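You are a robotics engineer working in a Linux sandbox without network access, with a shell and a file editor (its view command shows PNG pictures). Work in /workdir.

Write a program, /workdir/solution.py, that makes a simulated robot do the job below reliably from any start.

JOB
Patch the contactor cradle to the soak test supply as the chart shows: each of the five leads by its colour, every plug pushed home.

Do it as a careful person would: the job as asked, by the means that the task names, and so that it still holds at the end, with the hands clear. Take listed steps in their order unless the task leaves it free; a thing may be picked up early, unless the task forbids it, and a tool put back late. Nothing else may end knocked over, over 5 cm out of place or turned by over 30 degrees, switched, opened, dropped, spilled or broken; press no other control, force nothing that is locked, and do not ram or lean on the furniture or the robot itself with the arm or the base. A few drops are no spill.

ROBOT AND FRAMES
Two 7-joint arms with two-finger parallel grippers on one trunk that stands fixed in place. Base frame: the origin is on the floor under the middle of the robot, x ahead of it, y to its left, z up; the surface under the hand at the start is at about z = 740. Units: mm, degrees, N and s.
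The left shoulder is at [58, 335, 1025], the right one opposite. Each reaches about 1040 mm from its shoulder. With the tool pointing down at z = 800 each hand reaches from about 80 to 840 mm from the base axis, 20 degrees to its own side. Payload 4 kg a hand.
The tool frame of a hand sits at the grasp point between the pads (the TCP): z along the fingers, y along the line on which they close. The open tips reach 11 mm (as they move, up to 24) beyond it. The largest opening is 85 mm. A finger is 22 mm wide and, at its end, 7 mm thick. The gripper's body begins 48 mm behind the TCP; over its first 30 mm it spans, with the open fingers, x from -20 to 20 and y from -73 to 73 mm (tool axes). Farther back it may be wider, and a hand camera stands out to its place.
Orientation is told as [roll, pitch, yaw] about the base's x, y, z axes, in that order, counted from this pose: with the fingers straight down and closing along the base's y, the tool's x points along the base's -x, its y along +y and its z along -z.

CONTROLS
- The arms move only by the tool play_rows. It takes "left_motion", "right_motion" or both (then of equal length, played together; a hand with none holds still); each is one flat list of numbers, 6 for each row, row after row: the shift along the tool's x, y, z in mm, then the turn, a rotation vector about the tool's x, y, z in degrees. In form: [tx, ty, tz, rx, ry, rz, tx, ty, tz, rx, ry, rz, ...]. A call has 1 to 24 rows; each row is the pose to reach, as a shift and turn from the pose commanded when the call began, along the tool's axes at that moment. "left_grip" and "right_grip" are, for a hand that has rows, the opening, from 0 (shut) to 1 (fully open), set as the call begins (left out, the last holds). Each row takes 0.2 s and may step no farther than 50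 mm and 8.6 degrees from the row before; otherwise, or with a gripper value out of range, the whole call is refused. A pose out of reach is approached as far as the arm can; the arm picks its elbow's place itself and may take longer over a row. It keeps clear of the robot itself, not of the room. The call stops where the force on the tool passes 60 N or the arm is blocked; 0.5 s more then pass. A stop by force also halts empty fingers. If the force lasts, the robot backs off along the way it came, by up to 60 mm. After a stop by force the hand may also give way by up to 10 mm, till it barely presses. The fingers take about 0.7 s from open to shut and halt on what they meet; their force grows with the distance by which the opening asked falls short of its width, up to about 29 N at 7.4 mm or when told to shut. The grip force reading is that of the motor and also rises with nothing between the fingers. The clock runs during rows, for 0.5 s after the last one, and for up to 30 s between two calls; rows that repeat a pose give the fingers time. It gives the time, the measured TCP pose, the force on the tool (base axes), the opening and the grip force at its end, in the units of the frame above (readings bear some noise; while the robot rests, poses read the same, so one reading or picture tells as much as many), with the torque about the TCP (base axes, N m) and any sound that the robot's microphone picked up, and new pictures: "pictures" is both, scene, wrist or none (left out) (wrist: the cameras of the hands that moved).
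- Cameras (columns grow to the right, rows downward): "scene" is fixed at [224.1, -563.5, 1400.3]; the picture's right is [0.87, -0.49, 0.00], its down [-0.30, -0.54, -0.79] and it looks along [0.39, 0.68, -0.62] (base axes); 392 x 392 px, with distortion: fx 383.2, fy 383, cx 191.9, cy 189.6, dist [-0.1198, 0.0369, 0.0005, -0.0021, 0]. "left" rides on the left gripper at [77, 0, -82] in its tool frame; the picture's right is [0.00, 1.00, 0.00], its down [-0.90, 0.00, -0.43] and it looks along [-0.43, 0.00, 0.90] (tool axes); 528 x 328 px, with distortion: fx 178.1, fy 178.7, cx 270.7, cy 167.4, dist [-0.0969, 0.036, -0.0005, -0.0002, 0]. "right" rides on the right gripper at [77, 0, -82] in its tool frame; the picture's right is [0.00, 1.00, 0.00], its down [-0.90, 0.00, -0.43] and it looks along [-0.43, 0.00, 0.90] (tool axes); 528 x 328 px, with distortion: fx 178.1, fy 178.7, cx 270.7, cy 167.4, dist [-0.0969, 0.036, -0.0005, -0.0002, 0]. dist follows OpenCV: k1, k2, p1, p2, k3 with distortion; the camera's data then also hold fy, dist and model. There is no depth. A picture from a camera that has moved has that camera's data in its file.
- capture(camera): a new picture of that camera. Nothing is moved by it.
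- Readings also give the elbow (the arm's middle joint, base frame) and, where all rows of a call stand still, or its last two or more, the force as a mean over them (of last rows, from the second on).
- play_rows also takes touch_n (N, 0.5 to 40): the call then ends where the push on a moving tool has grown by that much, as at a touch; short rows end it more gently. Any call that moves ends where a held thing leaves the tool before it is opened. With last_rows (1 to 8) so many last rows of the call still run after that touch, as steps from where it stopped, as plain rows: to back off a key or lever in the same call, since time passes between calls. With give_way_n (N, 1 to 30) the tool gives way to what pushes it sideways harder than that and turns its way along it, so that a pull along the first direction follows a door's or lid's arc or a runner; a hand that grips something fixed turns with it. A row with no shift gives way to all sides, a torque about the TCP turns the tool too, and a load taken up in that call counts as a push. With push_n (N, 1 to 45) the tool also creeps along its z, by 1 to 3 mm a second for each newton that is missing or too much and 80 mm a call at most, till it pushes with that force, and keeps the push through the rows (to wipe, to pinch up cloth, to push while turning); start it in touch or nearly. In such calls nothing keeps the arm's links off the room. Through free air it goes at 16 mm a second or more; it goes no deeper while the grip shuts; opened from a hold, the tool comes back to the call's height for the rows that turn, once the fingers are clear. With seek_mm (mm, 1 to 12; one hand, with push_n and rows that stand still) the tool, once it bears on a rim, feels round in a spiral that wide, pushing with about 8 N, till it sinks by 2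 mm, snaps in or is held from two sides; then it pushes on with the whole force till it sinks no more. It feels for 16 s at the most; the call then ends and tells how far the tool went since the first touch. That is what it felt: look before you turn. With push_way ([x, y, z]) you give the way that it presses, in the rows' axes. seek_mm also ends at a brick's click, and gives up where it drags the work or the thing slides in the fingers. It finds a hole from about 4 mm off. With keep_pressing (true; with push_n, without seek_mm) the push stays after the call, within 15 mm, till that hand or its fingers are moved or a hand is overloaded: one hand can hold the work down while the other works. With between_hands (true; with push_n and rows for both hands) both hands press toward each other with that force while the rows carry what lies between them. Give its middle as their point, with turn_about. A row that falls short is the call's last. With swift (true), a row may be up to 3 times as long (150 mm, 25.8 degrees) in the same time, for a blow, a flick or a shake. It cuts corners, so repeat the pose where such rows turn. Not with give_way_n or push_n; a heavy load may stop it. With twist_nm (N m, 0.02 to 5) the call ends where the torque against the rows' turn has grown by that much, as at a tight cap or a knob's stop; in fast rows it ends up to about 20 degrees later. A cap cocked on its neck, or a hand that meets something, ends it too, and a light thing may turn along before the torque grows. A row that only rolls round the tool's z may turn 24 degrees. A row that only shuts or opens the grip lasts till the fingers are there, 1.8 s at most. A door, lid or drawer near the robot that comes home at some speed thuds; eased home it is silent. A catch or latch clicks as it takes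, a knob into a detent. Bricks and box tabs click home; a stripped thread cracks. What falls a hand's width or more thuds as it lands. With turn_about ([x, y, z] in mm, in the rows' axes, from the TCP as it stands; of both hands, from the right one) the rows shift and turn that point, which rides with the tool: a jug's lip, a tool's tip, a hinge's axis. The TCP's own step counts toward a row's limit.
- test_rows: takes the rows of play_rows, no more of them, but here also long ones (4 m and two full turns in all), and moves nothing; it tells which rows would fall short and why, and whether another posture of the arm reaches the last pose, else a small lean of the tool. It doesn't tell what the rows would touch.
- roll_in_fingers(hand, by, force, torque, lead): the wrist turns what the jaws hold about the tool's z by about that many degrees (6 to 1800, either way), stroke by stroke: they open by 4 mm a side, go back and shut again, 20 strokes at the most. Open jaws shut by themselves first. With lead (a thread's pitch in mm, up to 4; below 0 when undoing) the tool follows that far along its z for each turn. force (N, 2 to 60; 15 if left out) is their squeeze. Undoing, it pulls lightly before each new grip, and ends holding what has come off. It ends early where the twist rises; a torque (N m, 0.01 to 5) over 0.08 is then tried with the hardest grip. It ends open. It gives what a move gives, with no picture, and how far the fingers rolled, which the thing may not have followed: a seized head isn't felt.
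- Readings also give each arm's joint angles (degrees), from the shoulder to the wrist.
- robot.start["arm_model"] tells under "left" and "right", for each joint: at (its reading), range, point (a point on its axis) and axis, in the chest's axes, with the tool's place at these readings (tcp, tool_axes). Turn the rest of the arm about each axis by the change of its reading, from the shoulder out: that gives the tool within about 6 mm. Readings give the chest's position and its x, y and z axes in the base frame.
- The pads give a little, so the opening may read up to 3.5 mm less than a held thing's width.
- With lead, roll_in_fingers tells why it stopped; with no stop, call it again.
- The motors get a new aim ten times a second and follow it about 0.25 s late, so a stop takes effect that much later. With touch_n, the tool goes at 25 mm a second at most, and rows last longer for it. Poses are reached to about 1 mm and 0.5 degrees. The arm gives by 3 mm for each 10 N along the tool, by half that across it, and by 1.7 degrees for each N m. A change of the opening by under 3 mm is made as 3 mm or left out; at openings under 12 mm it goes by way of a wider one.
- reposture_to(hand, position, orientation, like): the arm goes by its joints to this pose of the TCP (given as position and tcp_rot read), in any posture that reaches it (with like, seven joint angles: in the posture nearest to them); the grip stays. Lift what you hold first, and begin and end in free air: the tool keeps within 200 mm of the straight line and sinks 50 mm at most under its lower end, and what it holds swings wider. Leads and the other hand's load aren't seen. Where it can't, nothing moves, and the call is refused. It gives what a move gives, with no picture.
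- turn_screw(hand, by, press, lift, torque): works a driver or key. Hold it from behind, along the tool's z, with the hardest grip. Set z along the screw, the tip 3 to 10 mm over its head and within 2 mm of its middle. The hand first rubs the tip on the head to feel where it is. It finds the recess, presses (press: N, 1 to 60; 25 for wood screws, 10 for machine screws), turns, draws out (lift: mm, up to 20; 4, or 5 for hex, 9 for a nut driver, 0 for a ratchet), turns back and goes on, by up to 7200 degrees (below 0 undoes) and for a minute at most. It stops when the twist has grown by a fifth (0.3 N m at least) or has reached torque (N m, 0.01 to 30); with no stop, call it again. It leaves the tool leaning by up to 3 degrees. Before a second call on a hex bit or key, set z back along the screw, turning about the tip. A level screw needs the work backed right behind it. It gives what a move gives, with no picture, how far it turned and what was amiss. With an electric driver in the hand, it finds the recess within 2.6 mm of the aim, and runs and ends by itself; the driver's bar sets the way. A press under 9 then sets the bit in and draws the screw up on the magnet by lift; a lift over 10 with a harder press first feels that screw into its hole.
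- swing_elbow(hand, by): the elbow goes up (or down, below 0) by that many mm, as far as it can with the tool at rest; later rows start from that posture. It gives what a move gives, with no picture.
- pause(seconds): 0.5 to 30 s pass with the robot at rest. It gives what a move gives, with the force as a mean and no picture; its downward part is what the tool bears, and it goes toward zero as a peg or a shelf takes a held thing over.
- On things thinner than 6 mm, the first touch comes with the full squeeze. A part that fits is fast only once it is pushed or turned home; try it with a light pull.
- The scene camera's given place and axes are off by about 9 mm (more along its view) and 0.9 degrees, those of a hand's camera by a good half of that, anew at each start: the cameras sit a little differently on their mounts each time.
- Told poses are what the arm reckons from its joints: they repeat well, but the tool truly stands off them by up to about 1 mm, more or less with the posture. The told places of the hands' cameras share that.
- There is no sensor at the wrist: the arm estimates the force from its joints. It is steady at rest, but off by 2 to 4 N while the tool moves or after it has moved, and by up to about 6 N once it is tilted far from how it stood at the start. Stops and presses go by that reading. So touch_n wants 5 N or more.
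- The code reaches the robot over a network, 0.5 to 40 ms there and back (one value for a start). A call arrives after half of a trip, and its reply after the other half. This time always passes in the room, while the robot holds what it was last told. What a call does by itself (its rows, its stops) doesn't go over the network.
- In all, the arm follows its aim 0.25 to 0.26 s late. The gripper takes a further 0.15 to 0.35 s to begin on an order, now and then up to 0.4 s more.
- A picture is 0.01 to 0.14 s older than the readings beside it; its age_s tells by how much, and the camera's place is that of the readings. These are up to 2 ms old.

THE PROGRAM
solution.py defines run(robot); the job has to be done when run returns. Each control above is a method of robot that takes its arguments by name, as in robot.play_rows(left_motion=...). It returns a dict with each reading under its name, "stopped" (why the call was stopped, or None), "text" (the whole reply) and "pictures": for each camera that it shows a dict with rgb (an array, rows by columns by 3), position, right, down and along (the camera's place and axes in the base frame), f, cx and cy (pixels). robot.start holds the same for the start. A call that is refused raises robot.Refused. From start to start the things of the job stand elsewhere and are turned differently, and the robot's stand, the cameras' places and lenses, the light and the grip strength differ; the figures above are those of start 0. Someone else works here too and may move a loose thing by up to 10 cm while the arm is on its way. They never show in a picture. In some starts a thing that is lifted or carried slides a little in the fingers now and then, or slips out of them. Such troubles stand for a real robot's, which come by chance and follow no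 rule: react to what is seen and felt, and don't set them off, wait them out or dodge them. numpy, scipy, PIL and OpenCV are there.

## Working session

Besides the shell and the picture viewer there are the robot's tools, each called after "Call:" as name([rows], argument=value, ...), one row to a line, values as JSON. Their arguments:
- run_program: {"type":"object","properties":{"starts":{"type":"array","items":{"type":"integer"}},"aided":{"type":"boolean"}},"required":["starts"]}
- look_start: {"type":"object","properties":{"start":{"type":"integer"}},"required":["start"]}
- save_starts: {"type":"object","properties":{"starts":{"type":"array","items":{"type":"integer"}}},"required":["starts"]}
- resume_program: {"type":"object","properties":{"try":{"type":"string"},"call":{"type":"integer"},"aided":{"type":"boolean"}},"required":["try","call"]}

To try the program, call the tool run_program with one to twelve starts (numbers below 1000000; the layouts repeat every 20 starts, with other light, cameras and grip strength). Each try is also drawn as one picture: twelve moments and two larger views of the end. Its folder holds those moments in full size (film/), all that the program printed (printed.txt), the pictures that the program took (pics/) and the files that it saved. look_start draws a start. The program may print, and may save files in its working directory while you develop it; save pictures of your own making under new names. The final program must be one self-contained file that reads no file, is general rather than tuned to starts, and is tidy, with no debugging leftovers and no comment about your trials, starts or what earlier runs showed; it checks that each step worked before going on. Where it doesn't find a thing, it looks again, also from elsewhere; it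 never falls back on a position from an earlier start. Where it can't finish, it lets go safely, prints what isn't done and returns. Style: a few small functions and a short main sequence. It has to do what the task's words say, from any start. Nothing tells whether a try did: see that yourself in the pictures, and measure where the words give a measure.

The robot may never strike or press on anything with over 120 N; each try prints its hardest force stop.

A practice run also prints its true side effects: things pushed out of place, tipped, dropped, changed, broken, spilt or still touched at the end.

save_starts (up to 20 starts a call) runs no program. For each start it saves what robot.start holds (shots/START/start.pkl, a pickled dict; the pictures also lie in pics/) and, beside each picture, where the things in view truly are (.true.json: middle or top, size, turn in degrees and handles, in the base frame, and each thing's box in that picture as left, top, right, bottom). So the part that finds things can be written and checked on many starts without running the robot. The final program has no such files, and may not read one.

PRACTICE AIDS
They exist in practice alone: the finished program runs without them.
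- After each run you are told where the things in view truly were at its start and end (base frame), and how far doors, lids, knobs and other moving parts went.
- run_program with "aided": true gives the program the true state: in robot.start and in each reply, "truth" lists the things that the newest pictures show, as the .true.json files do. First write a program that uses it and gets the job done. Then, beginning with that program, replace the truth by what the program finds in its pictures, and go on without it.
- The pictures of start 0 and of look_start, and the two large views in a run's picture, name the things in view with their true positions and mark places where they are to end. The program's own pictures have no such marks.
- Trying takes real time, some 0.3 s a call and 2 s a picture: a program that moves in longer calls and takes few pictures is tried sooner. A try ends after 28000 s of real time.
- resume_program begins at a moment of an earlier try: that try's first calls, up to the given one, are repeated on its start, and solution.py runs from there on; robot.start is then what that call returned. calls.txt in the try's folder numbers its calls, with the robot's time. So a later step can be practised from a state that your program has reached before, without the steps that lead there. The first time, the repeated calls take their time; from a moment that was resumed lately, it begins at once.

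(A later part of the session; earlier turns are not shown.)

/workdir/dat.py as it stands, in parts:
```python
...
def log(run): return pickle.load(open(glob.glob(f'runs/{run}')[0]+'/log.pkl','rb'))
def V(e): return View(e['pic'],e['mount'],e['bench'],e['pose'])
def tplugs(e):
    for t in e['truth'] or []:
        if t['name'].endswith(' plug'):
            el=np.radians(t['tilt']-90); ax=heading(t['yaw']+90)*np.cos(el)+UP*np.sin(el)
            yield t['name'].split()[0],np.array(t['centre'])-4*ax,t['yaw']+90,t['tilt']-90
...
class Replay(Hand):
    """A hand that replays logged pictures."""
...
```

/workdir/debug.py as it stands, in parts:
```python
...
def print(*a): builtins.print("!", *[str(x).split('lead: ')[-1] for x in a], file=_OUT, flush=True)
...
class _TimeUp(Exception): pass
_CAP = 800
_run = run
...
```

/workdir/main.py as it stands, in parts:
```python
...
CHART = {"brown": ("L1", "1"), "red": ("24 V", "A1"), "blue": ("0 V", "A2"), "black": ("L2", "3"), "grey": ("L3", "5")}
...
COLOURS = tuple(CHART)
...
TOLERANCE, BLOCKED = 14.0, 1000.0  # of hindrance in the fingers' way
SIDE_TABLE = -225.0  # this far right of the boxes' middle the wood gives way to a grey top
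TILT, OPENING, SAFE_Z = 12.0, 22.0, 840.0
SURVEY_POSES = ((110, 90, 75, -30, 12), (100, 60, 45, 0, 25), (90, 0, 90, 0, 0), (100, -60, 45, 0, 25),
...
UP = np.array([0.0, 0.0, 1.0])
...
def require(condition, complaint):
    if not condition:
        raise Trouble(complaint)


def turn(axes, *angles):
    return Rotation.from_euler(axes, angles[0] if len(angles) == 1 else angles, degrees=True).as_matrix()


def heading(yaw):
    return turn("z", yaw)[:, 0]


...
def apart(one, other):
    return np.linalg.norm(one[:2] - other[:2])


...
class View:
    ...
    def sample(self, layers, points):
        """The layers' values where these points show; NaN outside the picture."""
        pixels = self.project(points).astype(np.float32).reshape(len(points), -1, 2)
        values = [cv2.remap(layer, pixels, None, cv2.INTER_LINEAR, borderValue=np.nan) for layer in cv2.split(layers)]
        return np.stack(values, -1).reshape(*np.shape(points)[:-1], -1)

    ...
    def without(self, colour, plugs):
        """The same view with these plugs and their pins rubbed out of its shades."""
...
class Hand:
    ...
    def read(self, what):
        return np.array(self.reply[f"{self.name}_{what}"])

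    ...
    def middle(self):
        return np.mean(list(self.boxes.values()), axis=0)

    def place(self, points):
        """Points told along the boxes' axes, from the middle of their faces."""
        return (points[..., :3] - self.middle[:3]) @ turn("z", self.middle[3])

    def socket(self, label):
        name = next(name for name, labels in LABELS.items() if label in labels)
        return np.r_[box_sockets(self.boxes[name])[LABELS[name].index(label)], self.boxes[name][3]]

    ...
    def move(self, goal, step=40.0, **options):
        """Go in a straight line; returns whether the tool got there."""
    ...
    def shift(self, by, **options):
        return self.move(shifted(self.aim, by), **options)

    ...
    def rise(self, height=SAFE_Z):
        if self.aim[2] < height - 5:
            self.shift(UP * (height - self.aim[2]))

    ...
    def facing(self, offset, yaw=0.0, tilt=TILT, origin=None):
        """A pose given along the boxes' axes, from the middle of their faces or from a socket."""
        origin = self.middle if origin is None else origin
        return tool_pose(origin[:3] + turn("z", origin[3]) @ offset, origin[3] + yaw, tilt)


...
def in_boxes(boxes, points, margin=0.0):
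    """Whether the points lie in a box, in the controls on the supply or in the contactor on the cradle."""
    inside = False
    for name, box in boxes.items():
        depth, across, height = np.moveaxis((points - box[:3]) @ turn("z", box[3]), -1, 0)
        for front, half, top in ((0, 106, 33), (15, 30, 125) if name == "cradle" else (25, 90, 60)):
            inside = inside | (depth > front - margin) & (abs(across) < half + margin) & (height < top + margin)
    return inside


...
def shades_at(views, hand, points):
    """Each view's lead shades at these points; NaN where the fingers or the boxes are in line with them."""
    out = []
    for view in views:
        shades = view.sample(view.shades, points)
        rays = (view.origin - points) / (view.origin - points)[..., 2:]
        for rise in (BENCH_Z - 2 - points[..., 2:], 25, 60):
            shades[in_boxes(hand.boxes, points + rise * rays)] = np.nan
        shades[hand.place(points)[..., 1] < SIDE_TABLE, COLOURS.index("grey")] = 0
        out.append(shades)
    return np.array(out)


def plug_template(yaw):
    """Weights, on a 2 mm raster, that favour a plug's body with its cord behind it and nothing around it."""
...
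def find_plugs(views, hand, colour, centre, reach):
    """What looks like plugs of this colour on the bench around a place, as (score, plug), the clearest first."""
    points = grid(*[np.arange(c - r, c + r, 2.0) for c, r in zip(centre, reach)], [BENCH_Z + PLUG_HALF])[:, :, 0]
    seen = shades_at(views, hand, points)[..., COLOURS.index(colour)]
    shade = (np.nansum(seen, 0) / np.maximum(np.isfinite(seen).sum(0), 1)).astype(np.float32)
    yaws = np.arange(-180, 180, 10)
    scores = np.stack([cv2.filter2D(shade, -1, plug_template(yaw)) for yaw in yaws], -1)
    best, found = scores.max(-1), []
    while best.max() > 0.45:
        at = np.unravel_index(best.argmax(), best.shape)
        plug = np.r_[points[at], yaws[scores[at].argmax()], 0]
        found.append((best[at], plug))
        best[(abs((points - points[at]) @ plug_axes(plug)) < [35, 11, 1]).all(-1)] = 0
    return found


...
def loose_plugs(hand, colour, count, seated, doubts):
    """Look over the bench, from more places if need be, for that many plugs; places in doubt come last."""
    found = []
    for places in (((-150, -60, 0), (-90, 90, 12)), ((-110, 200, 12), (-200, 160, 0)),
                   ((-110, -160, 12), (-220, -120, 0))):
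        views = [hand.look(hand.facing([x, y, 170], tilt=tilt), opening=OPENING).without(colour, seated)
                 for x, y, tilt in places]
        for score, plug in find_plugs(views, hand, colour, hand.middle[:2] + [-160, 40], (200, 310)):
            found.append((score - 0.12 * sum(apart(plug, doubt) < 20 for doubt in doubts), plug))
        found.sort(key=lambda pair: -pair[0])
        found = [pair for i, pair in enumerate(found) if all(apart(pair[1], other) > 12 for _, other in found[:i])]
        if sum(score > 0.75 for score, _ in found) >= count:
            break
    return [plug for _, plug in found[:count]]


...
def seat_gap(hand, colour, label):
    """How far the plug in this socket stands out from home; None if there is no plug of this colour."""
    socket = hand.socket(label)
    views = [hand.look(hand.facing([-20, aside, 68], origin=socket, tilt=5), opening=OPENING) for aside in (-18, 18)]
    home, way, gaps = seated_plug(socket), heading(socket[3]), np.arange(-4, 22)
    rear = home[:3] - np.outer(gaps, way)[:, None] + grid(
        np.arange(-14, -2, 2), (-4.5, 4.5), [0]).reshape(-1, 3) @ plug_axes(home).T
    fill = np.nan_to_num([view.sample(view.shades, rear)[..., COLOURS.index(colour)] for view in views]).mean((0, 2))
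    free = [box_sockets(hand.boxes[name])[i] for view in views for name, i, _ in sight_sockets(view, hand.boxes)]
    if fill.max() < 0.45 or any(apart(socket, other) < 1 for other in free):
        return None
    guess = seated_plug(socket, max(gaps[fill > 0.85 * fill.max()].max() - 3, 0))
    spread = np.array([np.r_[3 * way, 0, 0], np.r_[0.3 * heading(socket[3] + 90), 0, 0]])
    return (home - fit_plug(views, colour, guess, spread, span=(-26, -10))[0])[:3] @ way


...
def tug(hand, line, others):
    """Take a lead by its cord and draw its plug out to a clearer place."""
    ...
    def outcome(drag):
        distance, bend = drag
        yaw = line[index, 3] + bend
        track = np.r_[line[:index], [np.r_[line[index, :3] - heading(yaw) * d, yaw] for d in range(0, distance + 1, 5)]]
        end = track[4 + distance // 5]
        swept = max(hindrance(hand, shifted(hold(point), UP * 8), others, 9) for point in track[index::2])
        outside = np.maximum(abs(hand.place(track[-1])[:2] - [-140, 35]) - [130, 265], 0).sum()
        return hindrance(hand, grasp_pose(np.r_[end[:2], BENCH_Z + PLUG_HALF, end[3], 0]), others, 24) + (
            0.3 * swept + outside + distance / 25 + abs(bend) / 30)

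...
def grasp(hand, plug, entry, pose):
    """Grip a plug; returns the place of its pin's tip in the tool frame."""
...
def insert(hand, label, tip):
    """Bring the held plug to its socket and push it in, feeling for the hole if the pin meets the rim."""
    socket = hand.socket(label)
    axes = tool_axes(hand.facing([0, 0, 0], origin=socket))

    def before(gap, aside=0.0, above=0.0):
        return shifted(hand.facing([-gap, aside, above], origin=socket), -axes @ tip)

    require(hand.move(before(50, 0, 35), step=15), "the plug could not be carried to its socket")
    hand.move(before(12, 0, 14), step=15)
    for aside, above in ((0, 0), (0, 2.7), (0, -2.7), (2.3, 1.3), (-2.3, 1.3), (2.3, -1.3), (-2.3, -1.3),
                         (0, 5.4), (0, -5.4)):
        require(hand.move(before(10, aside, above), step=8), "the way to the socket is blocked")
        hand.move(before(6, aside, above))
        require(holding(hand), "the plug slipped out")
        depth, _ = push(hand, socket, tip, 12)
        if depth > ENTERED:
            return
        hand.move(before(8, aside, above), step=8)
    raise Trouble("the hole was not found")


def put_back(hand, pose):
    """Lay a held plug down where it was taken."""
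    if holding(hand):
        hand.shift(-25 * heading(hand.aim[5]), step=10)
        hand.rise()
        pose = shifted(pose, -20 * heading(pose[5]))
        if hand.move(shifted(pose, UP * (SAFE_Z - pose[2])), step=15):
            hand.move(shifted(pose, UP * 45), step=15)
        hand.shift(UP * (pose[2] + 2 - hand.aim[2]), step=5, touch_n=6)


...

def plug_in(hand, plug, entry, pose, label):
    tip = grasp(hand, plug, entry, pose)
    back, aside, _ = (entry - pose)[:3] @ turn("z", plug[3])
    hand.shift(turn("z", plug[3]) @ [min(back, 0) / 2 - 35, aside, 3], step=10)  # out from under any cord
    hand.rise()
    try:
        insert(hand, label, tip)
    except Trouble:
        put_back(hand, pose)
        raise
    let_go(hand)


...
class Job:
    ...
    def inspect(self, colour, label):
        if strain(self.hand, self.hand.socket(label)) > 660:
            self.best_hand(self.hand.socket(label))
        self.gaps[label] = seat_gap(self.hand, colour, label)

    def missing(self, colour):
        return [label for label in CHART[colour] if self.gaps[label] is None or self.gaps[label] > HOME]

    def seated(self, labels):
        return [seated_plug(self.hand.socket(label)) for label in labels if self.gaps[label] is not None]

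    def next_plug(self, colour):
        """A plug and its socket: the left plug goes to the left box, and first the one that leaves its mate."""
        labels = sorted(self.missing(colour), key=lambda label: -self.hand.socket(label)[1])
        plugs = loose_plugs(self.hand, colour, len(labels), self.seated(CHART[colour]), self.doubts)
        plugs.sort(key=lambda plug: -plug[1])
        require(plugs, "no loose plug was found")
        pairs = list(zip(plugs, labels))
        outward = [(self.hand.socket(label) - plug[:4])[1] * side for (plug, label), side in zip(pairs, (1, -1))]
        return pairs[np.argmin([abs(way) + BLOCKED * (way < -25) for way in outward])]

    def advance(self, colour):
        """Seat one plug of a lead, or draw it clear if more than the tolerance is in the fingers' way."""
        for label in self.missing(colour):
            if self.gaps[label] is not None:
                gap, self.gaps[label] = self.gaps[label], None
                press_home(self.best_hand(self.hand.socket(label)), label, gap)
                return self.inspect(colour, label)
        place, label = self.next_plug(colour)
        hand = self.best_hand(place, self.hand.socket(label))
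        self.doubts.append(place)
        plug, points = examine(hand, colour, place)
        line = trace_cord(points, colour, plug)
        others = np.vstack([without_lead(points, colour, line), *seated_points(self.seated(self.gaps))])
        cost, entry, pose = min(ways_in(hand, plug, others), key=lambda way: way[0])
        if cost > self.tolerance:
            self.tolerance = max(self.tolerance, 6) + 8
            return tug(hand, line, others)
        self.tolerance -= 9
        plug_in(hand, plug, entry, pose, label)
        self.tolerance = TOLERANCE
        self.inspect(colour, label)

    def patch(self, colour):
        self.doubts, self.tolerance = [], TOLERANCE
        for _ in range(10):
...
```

View /workdir/v/a.png

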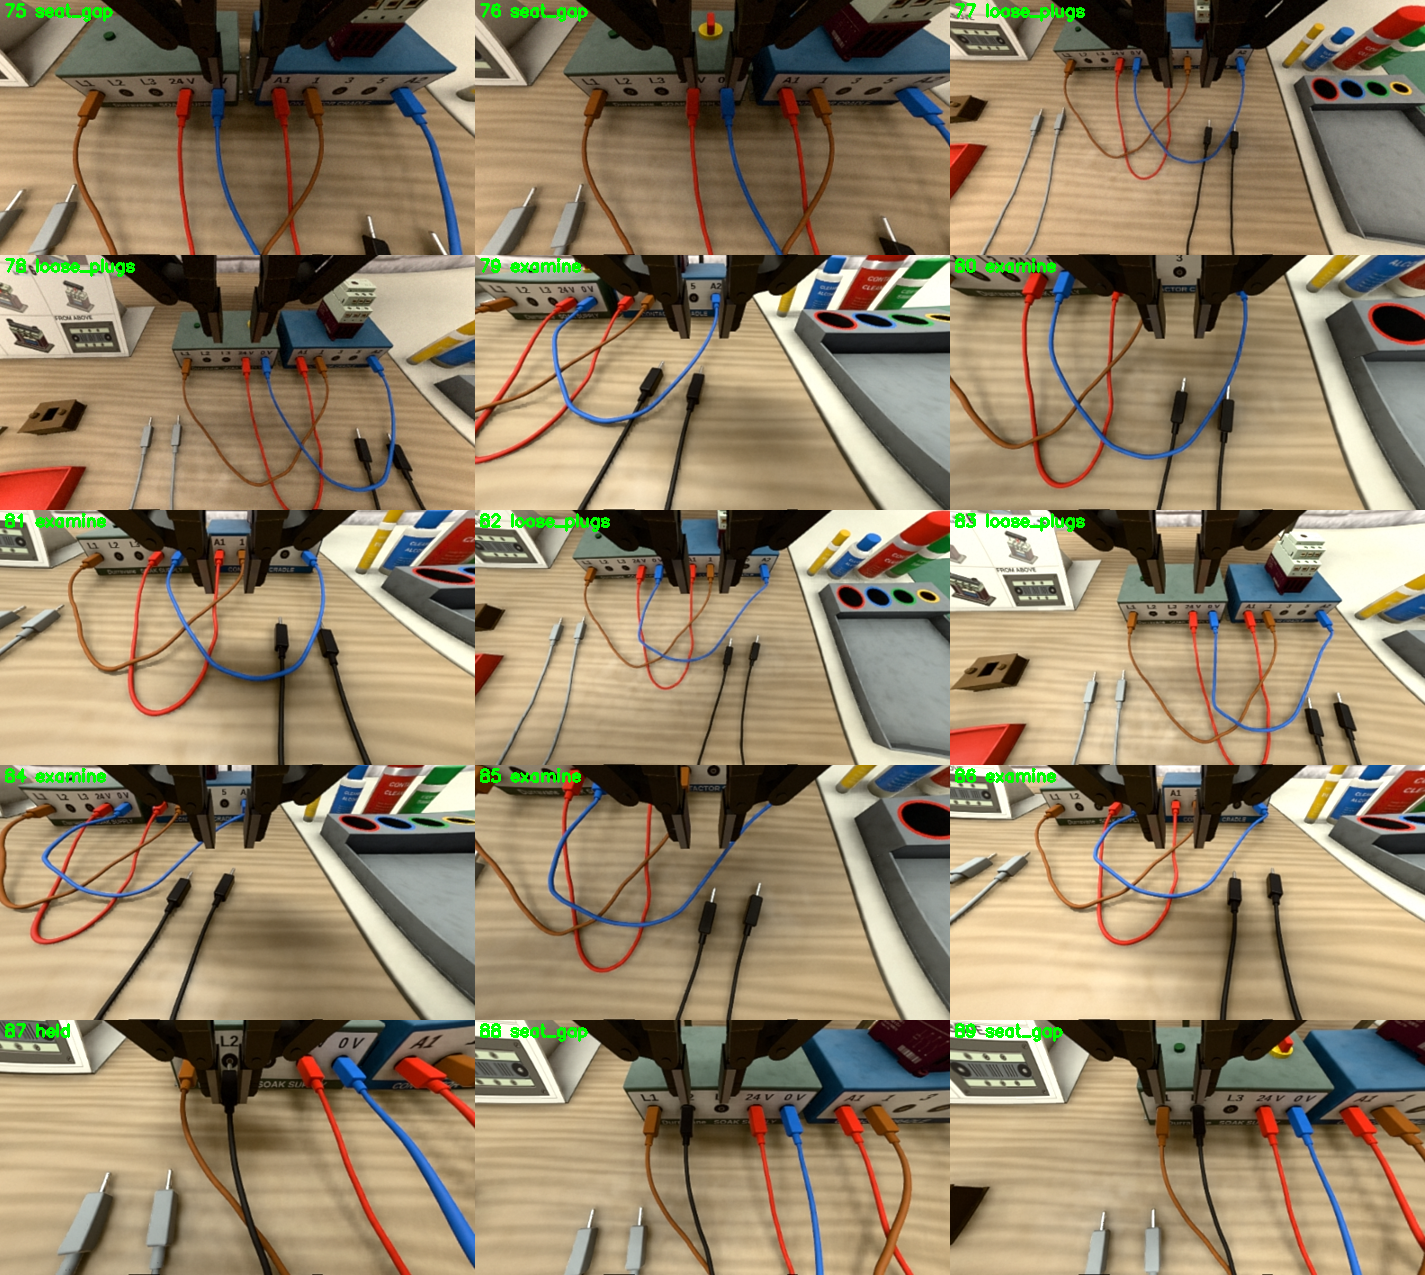

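```bash
cd /workdir && python - <<'E'
s=open('main.py').read()
def rep(a,b):
    global s
    assert s.count(a)==1,(s.count(a),a)
    s=s.replace(a,b)
rep('''SIDE_TABLE = -225.0  # this far right of the boxes' middle the wood gives way to a grey top
''','''BENCH_FRONT, SIDE_TABLE = -315.0, -225.0  # from the boxes' middle: the wood's end ahead of them and to their right
LEAD_SPAN, SNAG = 340.0, 12.0  # a lead stretched farther drags its other plug; a harder pull means it has caught
''')
rep("((0, 106, 33),","((0, 97, 33),")
rep('''    out = []
    for view in views:
        shades = view.sample(view.shades, points)''','''    out, places = [], hand.place(points)
    for view in views:
        shades = view.sample(view.shades, points)''')
rep('''        shades[hand.place(points)[..., 1] < SIDE_TABLE, COLOURS.index("grey")] = 0
''','''        shades[places[..., 0] < BENCH_FRONT] = 0
        shades[places[..., 1] < SIDE_TABLE, COLOURS.index("grey")] = 0
''')
rep("hand.middle[:2] + [-160, 40], (200, 310)","hand.middle[:2] + [-120, 50], (210, 320)")
rep("hand.facing([-20, aside, 68], origin=socket, tilt=5)","hand.facing([-20, aside, 68], origin=socket)")
rep("span=(-26, -10))","span=(-26, 20))")
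rep('''    require(hand.move(before(50, 0, 35), step=15), "the plug could not be carried to its socket")
    hand.move(before(12, 0, 14), step=15)
''','''    for pose in before(50, 0, 35), before(12, 0, 14):
        require(hand.move(pose, step=15, touch_n=SNAG), "the lead has caught on something")
''')
rep("hand.shift(-25 * heading(hand.aim[5]), step=10)","hand.shift(-10 * heading(hand.aim[5]), step=10)")
rep('''def plug_in(hand, plug, entry, pose, label):
    tip = grasp(hand, plug, entry, pose)
    back, aside, _ = (entry - pose)[:3] @ turn("z", plug[3])
    hand.shift(turn("z", plug[3]) @ [min(back, 0) / 2 - 35, aside, 3], step=10)  # out from under any cord
    hand.rise()
''','''def way_out(plug, entry, pose, others):
    """The shift that draws a gripped plug out from under any cord, unless the only cords lie behind it."""
    axes = turn("z", plug[3])
    along, aside, _ = ((others[:, :3] - plug[:3]) @ axes).T
    ahead, behind = (((abs(along - middle) < 28) & (abs(aside) < 9)).any() for middle in (10, -46))
    if entry is pose and behind and not ahead:
        return 3 * UP
    back, aside, _ = (entry - pose)[:3] @ axes
    return axes @ [back / 2 - 35, aside, 3]


def plug_in(hand, plug, entry, pose, others, label):
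    tip = grasp(hand, plug, entry, pose)
    hand.shift(way_out(plug, entry, pose, others), step=10, touch_n=SNAG)
    hand.rise()
''')
rep("plug_in(hand, plug, entry, pose, label)\n        self.tol","plug_in(hand, plug, entry, pose, others, label)\n        self.tol")
a=s.index('        """A plug and its socket: the left plug'); b=s.index('    def advance')
s=s[:a]+'''        """A plug and its socket, such that the plug neither passes over its mate nor drags it along."""
        sockets = {label: self.hand.socket(label) for label in self.missing(colour)}
        plugs = loose_plugs(self.hand, colour, len(sockets), self.seated(CHART[colour]), self.doubts)
        require(plugs, "no loose plug was found")

        def cost(pair):
            plug, socket = pair[0], sockets[pair[1]]
            total = abs(socket[1] - plug[1]) / 10
            for mate, other in product(plugs, sockets.values()):
                if mate is not plug and other is not socket:
                    side = np.sign(plug[1] - mate[1])
                    total += BLOCKED * (side * (socket[1] - mate[1]) < 15) + 40 * (side * (socket[1] - other[1]) < 0)
                    total += max(apart(mate, socket) - LEAD_SPAN, 0)
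            return total

        return min(product(plugs, sockets), key=cost)

'''+s[b:]
rep('''            self.tolerance = max(self.tolerance, 6) + 8
            return tug(hand, line, others)
        self.tolerance -= 9
        plug_in(hand, plug, entry, pose, others, label)
        self.tolerance = TOLERANCE
        self.inspect(colour, label)
''','''            self.tolerance = max(self.tolerance, 6) + 8
            tug(hand, line, others)
        else:
            self.tolerance -= 9
            plug_in(hand, plug, entry, pose, others, label)
            self.tolerance = TOLERANCE
            self.inspect(colour, label)
        self.doubts.pop()
''')
open('main.py','w').write(s)
E
sed -i 's/^_CAP = 800/_CAP = 900/' debug.py; cat main.py debug.py > solution.py; python - <<'E'
import sys; sys.path.insert(0,'/workdir')
from dat import *
L=log('012_start16')
for i,e in enumerate(L):
    if e['tag']=='loose_plugs' and 70<i<130 and L[i-1]['tag']!='loose_plugs':
        h=Replay(L,i); vs=[V(x) for x in L[i:i+2]]
        print(i,[(round(s,2),h.place(p)[:2].round(),p[3]) for s,p in find_plugs(vs,h,'black',h.middle[:2]+[-120,50],(210,320))], [(h.place(t[1])[:2].round(),t[2]) for t in tplugs(L[i]) if t[0]=='black'])
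E
```

```text
72 [(np.float32(1.21), array([-110.,  368.]), np.float64(-180.0)), (np.float32(1.07), array([ -84., -224.]), np.float64(-20.0)), (np.float32(0.86), array([ -90., -234.]), np.float64(-40.0)), (np.float32(0.7), array([ -90., -210.]), np.float64(100.0)), (np.float32(0.67), array([-280., -270.]), np.float64(-180.0)), (np.float32(0.66), array([-184.,  -94.]), np.float64(120.0)), (np.float32(0.64), array([-170., -270.]), np.float64(0.0)), (np.float32(0.6), array([ -78., -214.]), np.float64(-40.0)), (np.float32(0.58), array([-240., -124.]), np.float64(140.0)), (np.float32(0.57), array([-160., -136.]), np.float64(140.0)), (np.float32(0.55), array([-240., -270.]), np.float64(-180.0)), (np.float32(0.53), array([-74., 366.]), np.float64(-10.0)), (np.float32(0.52), array([-210.,  -74.]), np.float64(140.0)), (np.float32(0.52), array([-140., -192.]), np.float64(140.0)), (np.float32(0.52), array([-134., -162.]), np.float64(-50.0)), (np.float32(0.48), array([-246.,  -86.]), np.float64(90.0)), (np.float32(0.47), array([-200., -156.]), np.float64(150.0))] [(array([ -82., -215.]), -44.0), (array([ -94., -226.]), -33.0)]
79 [(np.float32(1.22), array([-110.,  368.]), np.float64(-180.0)), (np.float32(1.05), array([ -84., -224.]), np.float64(-20.0)), (np.float32(0.86), array([ -90., -234.]), np.float64(-40.0)), (np.float32(0.68), array([ -90., -210.]), np.float64(100.0)), (np.float32(0.65), array([-168., -270.]), np.float64(0.0)), (np.float32(0.64), array([-184.,  -94.]), np.float64(120.0)), (np.float32(0.62), array([-266., -270.]), np.float64(-180.0)), (np.float32(0.61), array([-160., -136.]), np.float64(140.0)), (np.float32(0.6), array([-234., -134.]), np.float64(150.0)), (np.float32(0.57), array([ -78., -214.]), np.float64(0.0)), (np.float32(0.57), array([-134., -162.]), np.float64(-50.0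)), (np.float32(0.56), array([-226., -270.]), np.float64(-180.0)), (np.float32(0.53), array([-210.,  -74.]), np.float64(140.0)), (np.float32(0.53), array([-302., -270.]), np.float64(-180.0)), (np.float32(0.51), array([-74., 366.]), np.float64(-10.0)), (np.float32(0.51), array([-246., -112.]), np.float64(-90.0)), (np.float32(0.49), array([-198., -158.]), np.float64(150.0)), (np.float32(0.48), array([-148., -192.]), np.float64(150.0)), (np.float32(0.45), array([20., -2.]), np.float64(170.0))] [(array([ -82., -215.]), -44.0), (array([ -94., -226.]), -33.0)]
86 [(np.float32(1.22), array([-110.,  368.]), np.float64(-180.0)), (np.float32(1.07), array([ -84., -224.]), np.float64(-20.0)), (np.float32(0.88), array([ -90., -234.]), np.float64(-40.0)), (np.float32(0.69), array([ -90., -210.]), np.float64(100.0)), (np.float32(0.68), array([-290., -270.]), np.float64(-180.0)), (np.float32(0.66), array([-184.,  -94.]), np.float64(120.0)), (np.float32(0.63), array([-170., -270.]), np.float64(0.0)), (np.float32(0.61), array([-160., -136.]), np.float64(140.0)), (np.float32(0.58), array([-234., -134.]), np.float64(150.0)), (np.float32(0.58), array([-134., -162.]), np.float64(-50.0)), (np.float32(0.57), array([-254., -270.]), np.float64(-180.0)), (np.float32(0.56), array([ -78., -214.]), np.float64(0.0)), (np.float32(0.54), array([-246., -112.]), np.float64(-90.0)), (np.float32(0.54), array([-218., -270.]), np.float64(-180.0)), (np.float32(0.53), array([-74., 366.]), np.float64(-10.0)), (np.float32(0.53), array([-210.,  -74.]), np.float64(140.0)), (np.float32(0.51), array([-148., -192.]), np.float64(150.0)), (np.float32(0.49), array([-198., -158.]), np.float64(150.0)), (np.float32(0.47), array([-244.,  -76.]), np.float64(80.0))] [(array([ -82., -215.]), -44.0), (array([ -94., -226.]), -33.0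)]
93 [(np.float32(1.21), array([-110.,  368.]), np.float64(-180.0)), (np.float32(1.08), array([ -84., -224.]), np.float64(-20.0)), (np.float32(0.87), array([ -90., -234.]), np.float64(-40.0)), (np.float32(0.68), array([ -90., -210.]), np.float64(100.0)), (np.float32(0.66), array([-164., -270.]), np.float64(0.0)), (np.float32(0.65), array([-286., -270.]), np.float64(-180.0)), (np.float32(0.64), array([-186.,  -90.]), np.float64(120.0)), (np.float32(0.58), array([-240., -124.]), np.float64(140.0)), (np.float32(0.58), array([ -78., -214.]), np.float64(-40.0)), (np.float32(0.58), array([-250., -270.]), np.float64(-180.0)), (np.float32(0.57), array([-160., -136.]), np.float64(140.0)), (np.float32(0.53), array([-74., 366.]), np.float64(-10.0)), (np.float32(0.53), array([-132., -164.]), np.float64(-50.0)), (np.float32(0.52), array([-208., -270.]), np.float64(0.0)), (np.float32(0.52), array([-210.,  -74.]), np.float64(140.0)), (np.float32(0.51), array([-144., -194.]), np.float64(150.0)), (np.float32(0.48), array([-198., -158.]), np.float64(150.0)), (np.float32(0.48), array([-246.,  -86.]), np.float64(90.0)), (np.float32(0.45), array([-116.,  356.]), np.float64(-150.0))] [(array([ -82., -215.]), -44.0), (array([ -94., -226.]), -33.0)]
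100 [(np.float32(1.21), array([-110.,  368.]), np.float64(-180.0)), (np.float32(1.08), array([ -84., -224.]), np.float64(-20.0)), (np.float32(0.86), array([ -90., -234.]), np.float64(-40.0)), (np.float32(0.7), array([ -90., -210.]), np.float64(100.0)), (np.float32(0.66), array([-184.,  -94.]), np.float64(120.0)), (np.float32(0.61), array([-170., -270.]), np.float64(0.0)), (np.float32(0.6), array([-160., -136.]), np.float64(140.0)), (np.float32(0.59), array([-240., -124.]), np.float64(140.0)), (np.float32(0.58), array([ -78., -214.]), np.float64(0.0)), (np.float32(0.58), array([-134., -162.]), np.float64(-50.0)), (np.float32(0.52), array([-216.,  -72.]), np.float64(150.0)), (np.float32(0.52), array([-286., -270.]), np.float64(-180.0)), (np.float32(0.52), array([-74., 366.]), np.float64(-10.0)), (np.float32(0.5), array([-250., -270.]), np.float64(-180.0)), (np.float32(0.5), array([-144., -194.]), np.float64(150.0)), (np.float32(0.49), array([-244.,  -82.]), np.float64(80.0)), (np.float32(0.48), array([-174., -174.]), np.float64(150.0)), (np.float32(0.46), array([-206., -152.]), np.float64(150.0)), (np.float32(0.46), array([-210., -270.]), np.float64(-180.0))] [(array([ -82., -215.]), -44.0), (array([ -94., -226.]), -33.0)]
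107 [(np.float32(1.22), array([-110.,  368.]), np.float64(-180.0)), (np.float32(1.06), array([ -84., -224.]), np.float64(-20.0)), (np.float32(0.86), array([ -90., -234.]), np.float64(-40.0)), (np.float32(0.69), array([ -90., -210.]), np.float64(100.0)), (np.float32(0.67), array([-184.,  -94.]), np.float64(120.0)), (np.float32(0.62), array([-174., -270.]), np.float64(0.0)), (np.float32(0.6), array([-280., -270.]), np.float64(-180.0)), (np.float32(0.58), array([-240., -124.]), np.float64(140.0)), (np.float32(0.58), array([-160., -136.]), np.float64(140.0)), (np.float32(0.58), array([ -78., -214.]), np.float64(-40.0)), (np.float32(0.56), array([-242., -270.]), np.float64(-180.0)), (np.float32(0.54), array([-210.,  -74.]), np.float64(140.0)), (np.float32(0.54), array([-132., -164.]), np.float64(-50.0)), (np.float32(0.53), array([-74., 366.]), np.float64(-10.0)), (np.float32(0.49), array([-144., -194.]), np.float64(150.0)), (np.float32(0.49), array([-192., -162.]), np.float64(150.0)), (np.float32(0.49), array([-246.,  -86.]), np.float64(90.0))] [(array([ -82., -215.]), -44.0), (array([ -94., -226.]), -33.0)]
114 [(np.float32(1.21), array([-110.,  368.]), np.float64(-180.0)), (np.float32(1.08), array([ -84., -224.]), np.float64(-20.0)), (np.float32(0.85), array([ -90., -234.]), np.float64(-40.0)), (np.float32(0.69), array([ -90., -210.]), np.float64(100.0)), (np.float32(0.66), array([-186.,  -90.]), np.float64(120.0)), (np.float32(0.6), array([-240., -124.]), np.float64(140.0)), (np.float32(0.59), array([-160., -136.]), np.float64(140.0)), (np.float32(0.58), array([ -78., -214.]), np.float64(-40.0)), (np.float32(0.56), array([-248., -270.]), np.float64(-180.0)), (np.float32(0.55), array([-134., -162.]), np.float64(-50.0)), (np.float32(0.55), array([-168., -270.]), np.float64(0.0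)), (np.float32(0.54), array([-216.,  -72.]), np.float64(150.0)), (np.float32(0.52), array([-74., 366.]), np.float64(-10.0)), (np.float32(0.5), array([-246.,  -86.]), np.float64(90.0)), (np.float32(0.49), array([-144., -194.]), np.float64(150.0)), (np.float32(0.48), array([-188., -164.]), np.float64(150.0)), (np.float32(0.46), array([20., -0.]), np.float64(170.0)), (np.float32(0.45), array([-212., -268.]), np.float64(10.0))] [(array([ -82., -215.]), -44.0), (array([ -94., -226.]), -33.0)]
121 [(np.float32(1.21), array([-110.,  368.]), np.float64(-180.0)), (np.float32(1.07), array([ -84., -224.]), np.float64(-20.0)), (np.float32(0.87), array([ -90., -234.]), np.float64(-40.0)), (np.float32(0.69), array([ -90., -210.]), np.float64(100.0)), (np.float32(0.67), array([-184.,  -94.]), np.float64(120.0)), (np.float32(0.65), array([-168., -270.]), np.float64(0.0)), (np.float32(0.64), array([-256., -270.]), np.float64(-180.0)), (np.float32(0.6), array([-160., -136.]), np.float64(140.0)), (np.float32(0.6), array([-240., -124.]), np.float64(140.0)), (np.float32(0.58), array([ -78., -214.]), np.float64(0.0)), (np.float32(0.55), array([-134., -162.]), np.float64(-50.0)), (np.float32(0.53), array([-210.,  -74.]), np.float64(140.0)), (np.float32(0.53), array([-220., -270.]), np.float64(-180.0)), (np.float32(0.52), array([-292., -270.]), np.float64(-180.0)), (np.float32(0.5), array([-74., 366.]), np.float64(-10.0)), (np.float32(0.5), array([-144., -194.]), np.float64(150.0)), (np.float32(0.49), array([-174., -174.]), np.float64(150.0)), (np.float32(0.48), array([-244.,  -82.]), np.float64(80.0)), (np.float32(0.45), array([-214., -148.]), np.float64(150.0)), (np.float32(0.45), array([-116.,  356.]), np.float64(-150.0))] [(array([ -82., -215.]), -44.0), (array([ -94., -226.]), -33.0)]
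```

```bash
cd /workdir && python - <<'E'
s=open('main.py').read()
def rep(a,b):
    global s
    assert s.count(a)==1,(s.count(a),a)
    s=s.replace(a,b)
rep("hand.middle[:2] + [-120, 50], (210, 320)","hand.middle[:2] + [-120, 30], (210, 320)")
rep("cv2.filter2D(shade, -1, plug_template(yaw)) for yaw in yaws]","cv2.filter2D(shade, -1, plug_template(yaw), borderType=cv2.BORDER_REPLICATE) for yaw in yaws]")
rep("return [plug for _, plug in found[:count]]","return [plug for score, plug in found[:count] if score > min(0.75, found[0][0] - 0.1)]")
open('main.py','w').write(s)
E
cat main.py debug.py > solution.py; cat > t11.py <<'E'
from dat import *
import sys,collections
real=collections.defaultdict(list); false=collections.defaultdict(list)
for run in sorted(glob.glob('runs/'+sys.argv[1])):
  L=log(run[5:])
  for i,e in enumerate(L):
    if e['tag']=='loose_plugs' and L[i-1]['tag']!='loose_plugs' and i<110:
        h=Replay(L,i); vs=[V(x) for x in L[i:i+2]]; T=[t for k in (0,1) for t in tplugs(L[i+k])]
        for c in COLOURS:
            seated=[np.r_[t[1],h.middle[3],0] for t in T if t[0]==c and t[1][2]>770]
            if len({round(s[1]/20) for s in seated})>1: continue
            F=find_plugs([v.without(c,seated) for v in vs],h,c,h.middle[:2]+[-120,30],(210,320))
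            f=[(s,p) for s,p in F if not any(t[0]==c and apart(t[1],p)<20 for t in T)]
            if f: false[c].append((round(float(f[0][0]),2),run[9:],i,*h.place(f[0][1])[:2].round()))
            for t in {(t[0],round(t[1][0]),round(t[1][1])) for t in T if t[0]==c and t[1][2]<765}:
                real[c].append((round(float(max([s for s,p in F if apart(np.array(t[1:]),p)<15],default=0)),2),run[9:],i,*h.place(np.r_[t[1:],0])[:2].round()))
fm=lambda x:' '.join(f'{a[0]}:{a[1][5:]}/{a[2]}({a[3]:.0f},{a[4]:.0f})' for a in x)
for c in COLOURS: print(c,'real',len(real[c]),np.percentile([r[0] for r in real[c]],[5,20,50]),fm(sorted(real[c])[:4]),'\n   false',fm(sorted(false[c])[::-1][:5]))
E
timeout 550 python t11.py '012_*'
```

```text
brown real 18 [1.11 1.23 1.27] 0.99:0/19(-148,28) 1.13:0/19(-131,-17) 1.2:0/27(-141,37) 1.23:2/19(-75,25) 
   false 0.82:9/27(-196,-90) 0.69:13/27(-198,64) 0.67:5/27(-191,-129) 0.65:16/27(-198,-94) 0.63:13/19(-82,46)
red real 46 [0.97 1.27 1.32] 0.93:9/43(-109,144) 0.95:9/53(-110,143) 0.96:9/48(-110,143) 1.02:13/35(-84,162) 
   false 1.06:5/27(-189,321) 1.04:9/53(-184,318) 1.04:5/35(-190,319) 1.04:16/35(-184,318) 1.03:9/48(-188,318)
blue real 72 [1.07 1.15 1.29] 0.97:0/27(-74,-81) 1.04:13/27(-67,-74) 1.04:2/27(-98,-81) 1.06:0/35(-75,-82) 
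   false 0.92:2/59(-202,-224) 0.88:0/59(-145,-210) 0.82:5/59(-225,-223) 0.8:13/64(-140,-192) 0.79:16/59(-165,-206)
black real 110 [1.05 1.13 1.28] 0.91:16/67(-81,-176) 0.92:0/59(-143,-209) 0.92:13/64(-137,-189) 0.98:16/59(-78,-185) 
   false 0.76:13/56(-308,-290) 0.75:13/64(-170,-262) 0.75:13/48(-172,-262) 0.75:13/40(-170,-262) 0.74:13/72(-170,-262)
grey real 140 [0.88 1.18 1.24] 0.0:13/64(-110,147) 0.56:2/96(-90,167) 0.57:2/91(-90,167) 0.58:16/35(-58,182) 
   false 1.17:16/107(44,344) 1.17:16/79(44,342) 1.17:16/51(44,342) 1.17:16/35(42,342) 1.16:16/27(44,342)
```

```bash
cd /workdir && python - <<'E'
s=open('main.py').read()
def rep(a,b):
    global s
    assert s.count(a)==1,(s.count(a),a)
    s=s.replace(a,b)
rep('''BENCH_FRONT, SIDE_TABLE = -315.0, -225.0  # from the boxes' middle: the wood's end ahead of them and to their right
''','''FREE_MIDDLE, FREE_HALF = np.array([-140, 25]), np.array([175, 285])  # the clear bench, from the boxes' middle
SIDE_TABLE = -225.0  # this far right of the boxes' middle the wood gives way to a grey top
''')
rep('''    out, places = [], hand.place(points)
''','''    out = []
''')
rep('''        shades[places[..., 0] < BENCH_FRONT] = 0
        shades[places[..., 1] < SIDE_TABLE''','''        shades[hand.place(points)[..., 1] < SIDE_TABLE''')
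rep("hand.middle[:2] + [-120, 30], (210, 320)):","hand.middle[:2] + [-120, 40], (195, 330)):")
rep('''            found.append((score - 0.12 * sum(apart(plug, doubt) < 20 for doubt in doubts), plug))
''','''            score -= 0.15 * sum(apart(plug, doubt) < 20 for doubt in doubts) + 0.5 * (hand.outside(plug) > 0)
            found.append((score, plug))
''')
rep('''    def socket(self, label):''','''    def outside(self, point, margin=0.0):
        """How far a point lies outside the clear part of the bench."""
        return np.maximum(abs(self.place(point)[:2] - FREE_MIDDLE) - FREE_HALF + margin, 0).sum()

    def socket(self, label):''')
rep('''        outside = np.maximum(abs(hand.place(track[-1])[:2] - [-140, 35]) - [130, 265], 0).sum()
''','')
rep("0.3 * swept + outside +","0.3 * swept + hand.outside(track[-1], 25) +")
rep('''    scores = np.stack([cv2.filter2D(shade, -1, plug_template(yaw), borderType=cv2.BORDER_REPLICATE) for yaw in yaws], -1)
''','''    scores = np.dstack([cv2.filter2D(shade, -1, plug_template(yaw), borderType=cv2.BORDER_REPLICATE) for yaw in yaws])
''')
open('main.py','w').write(s)
E
cat main.py debug.py > solution.py; python -c "import solution"; rm -f log.txt; cp main.py main_v3.py
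```

```text
(no output)
```

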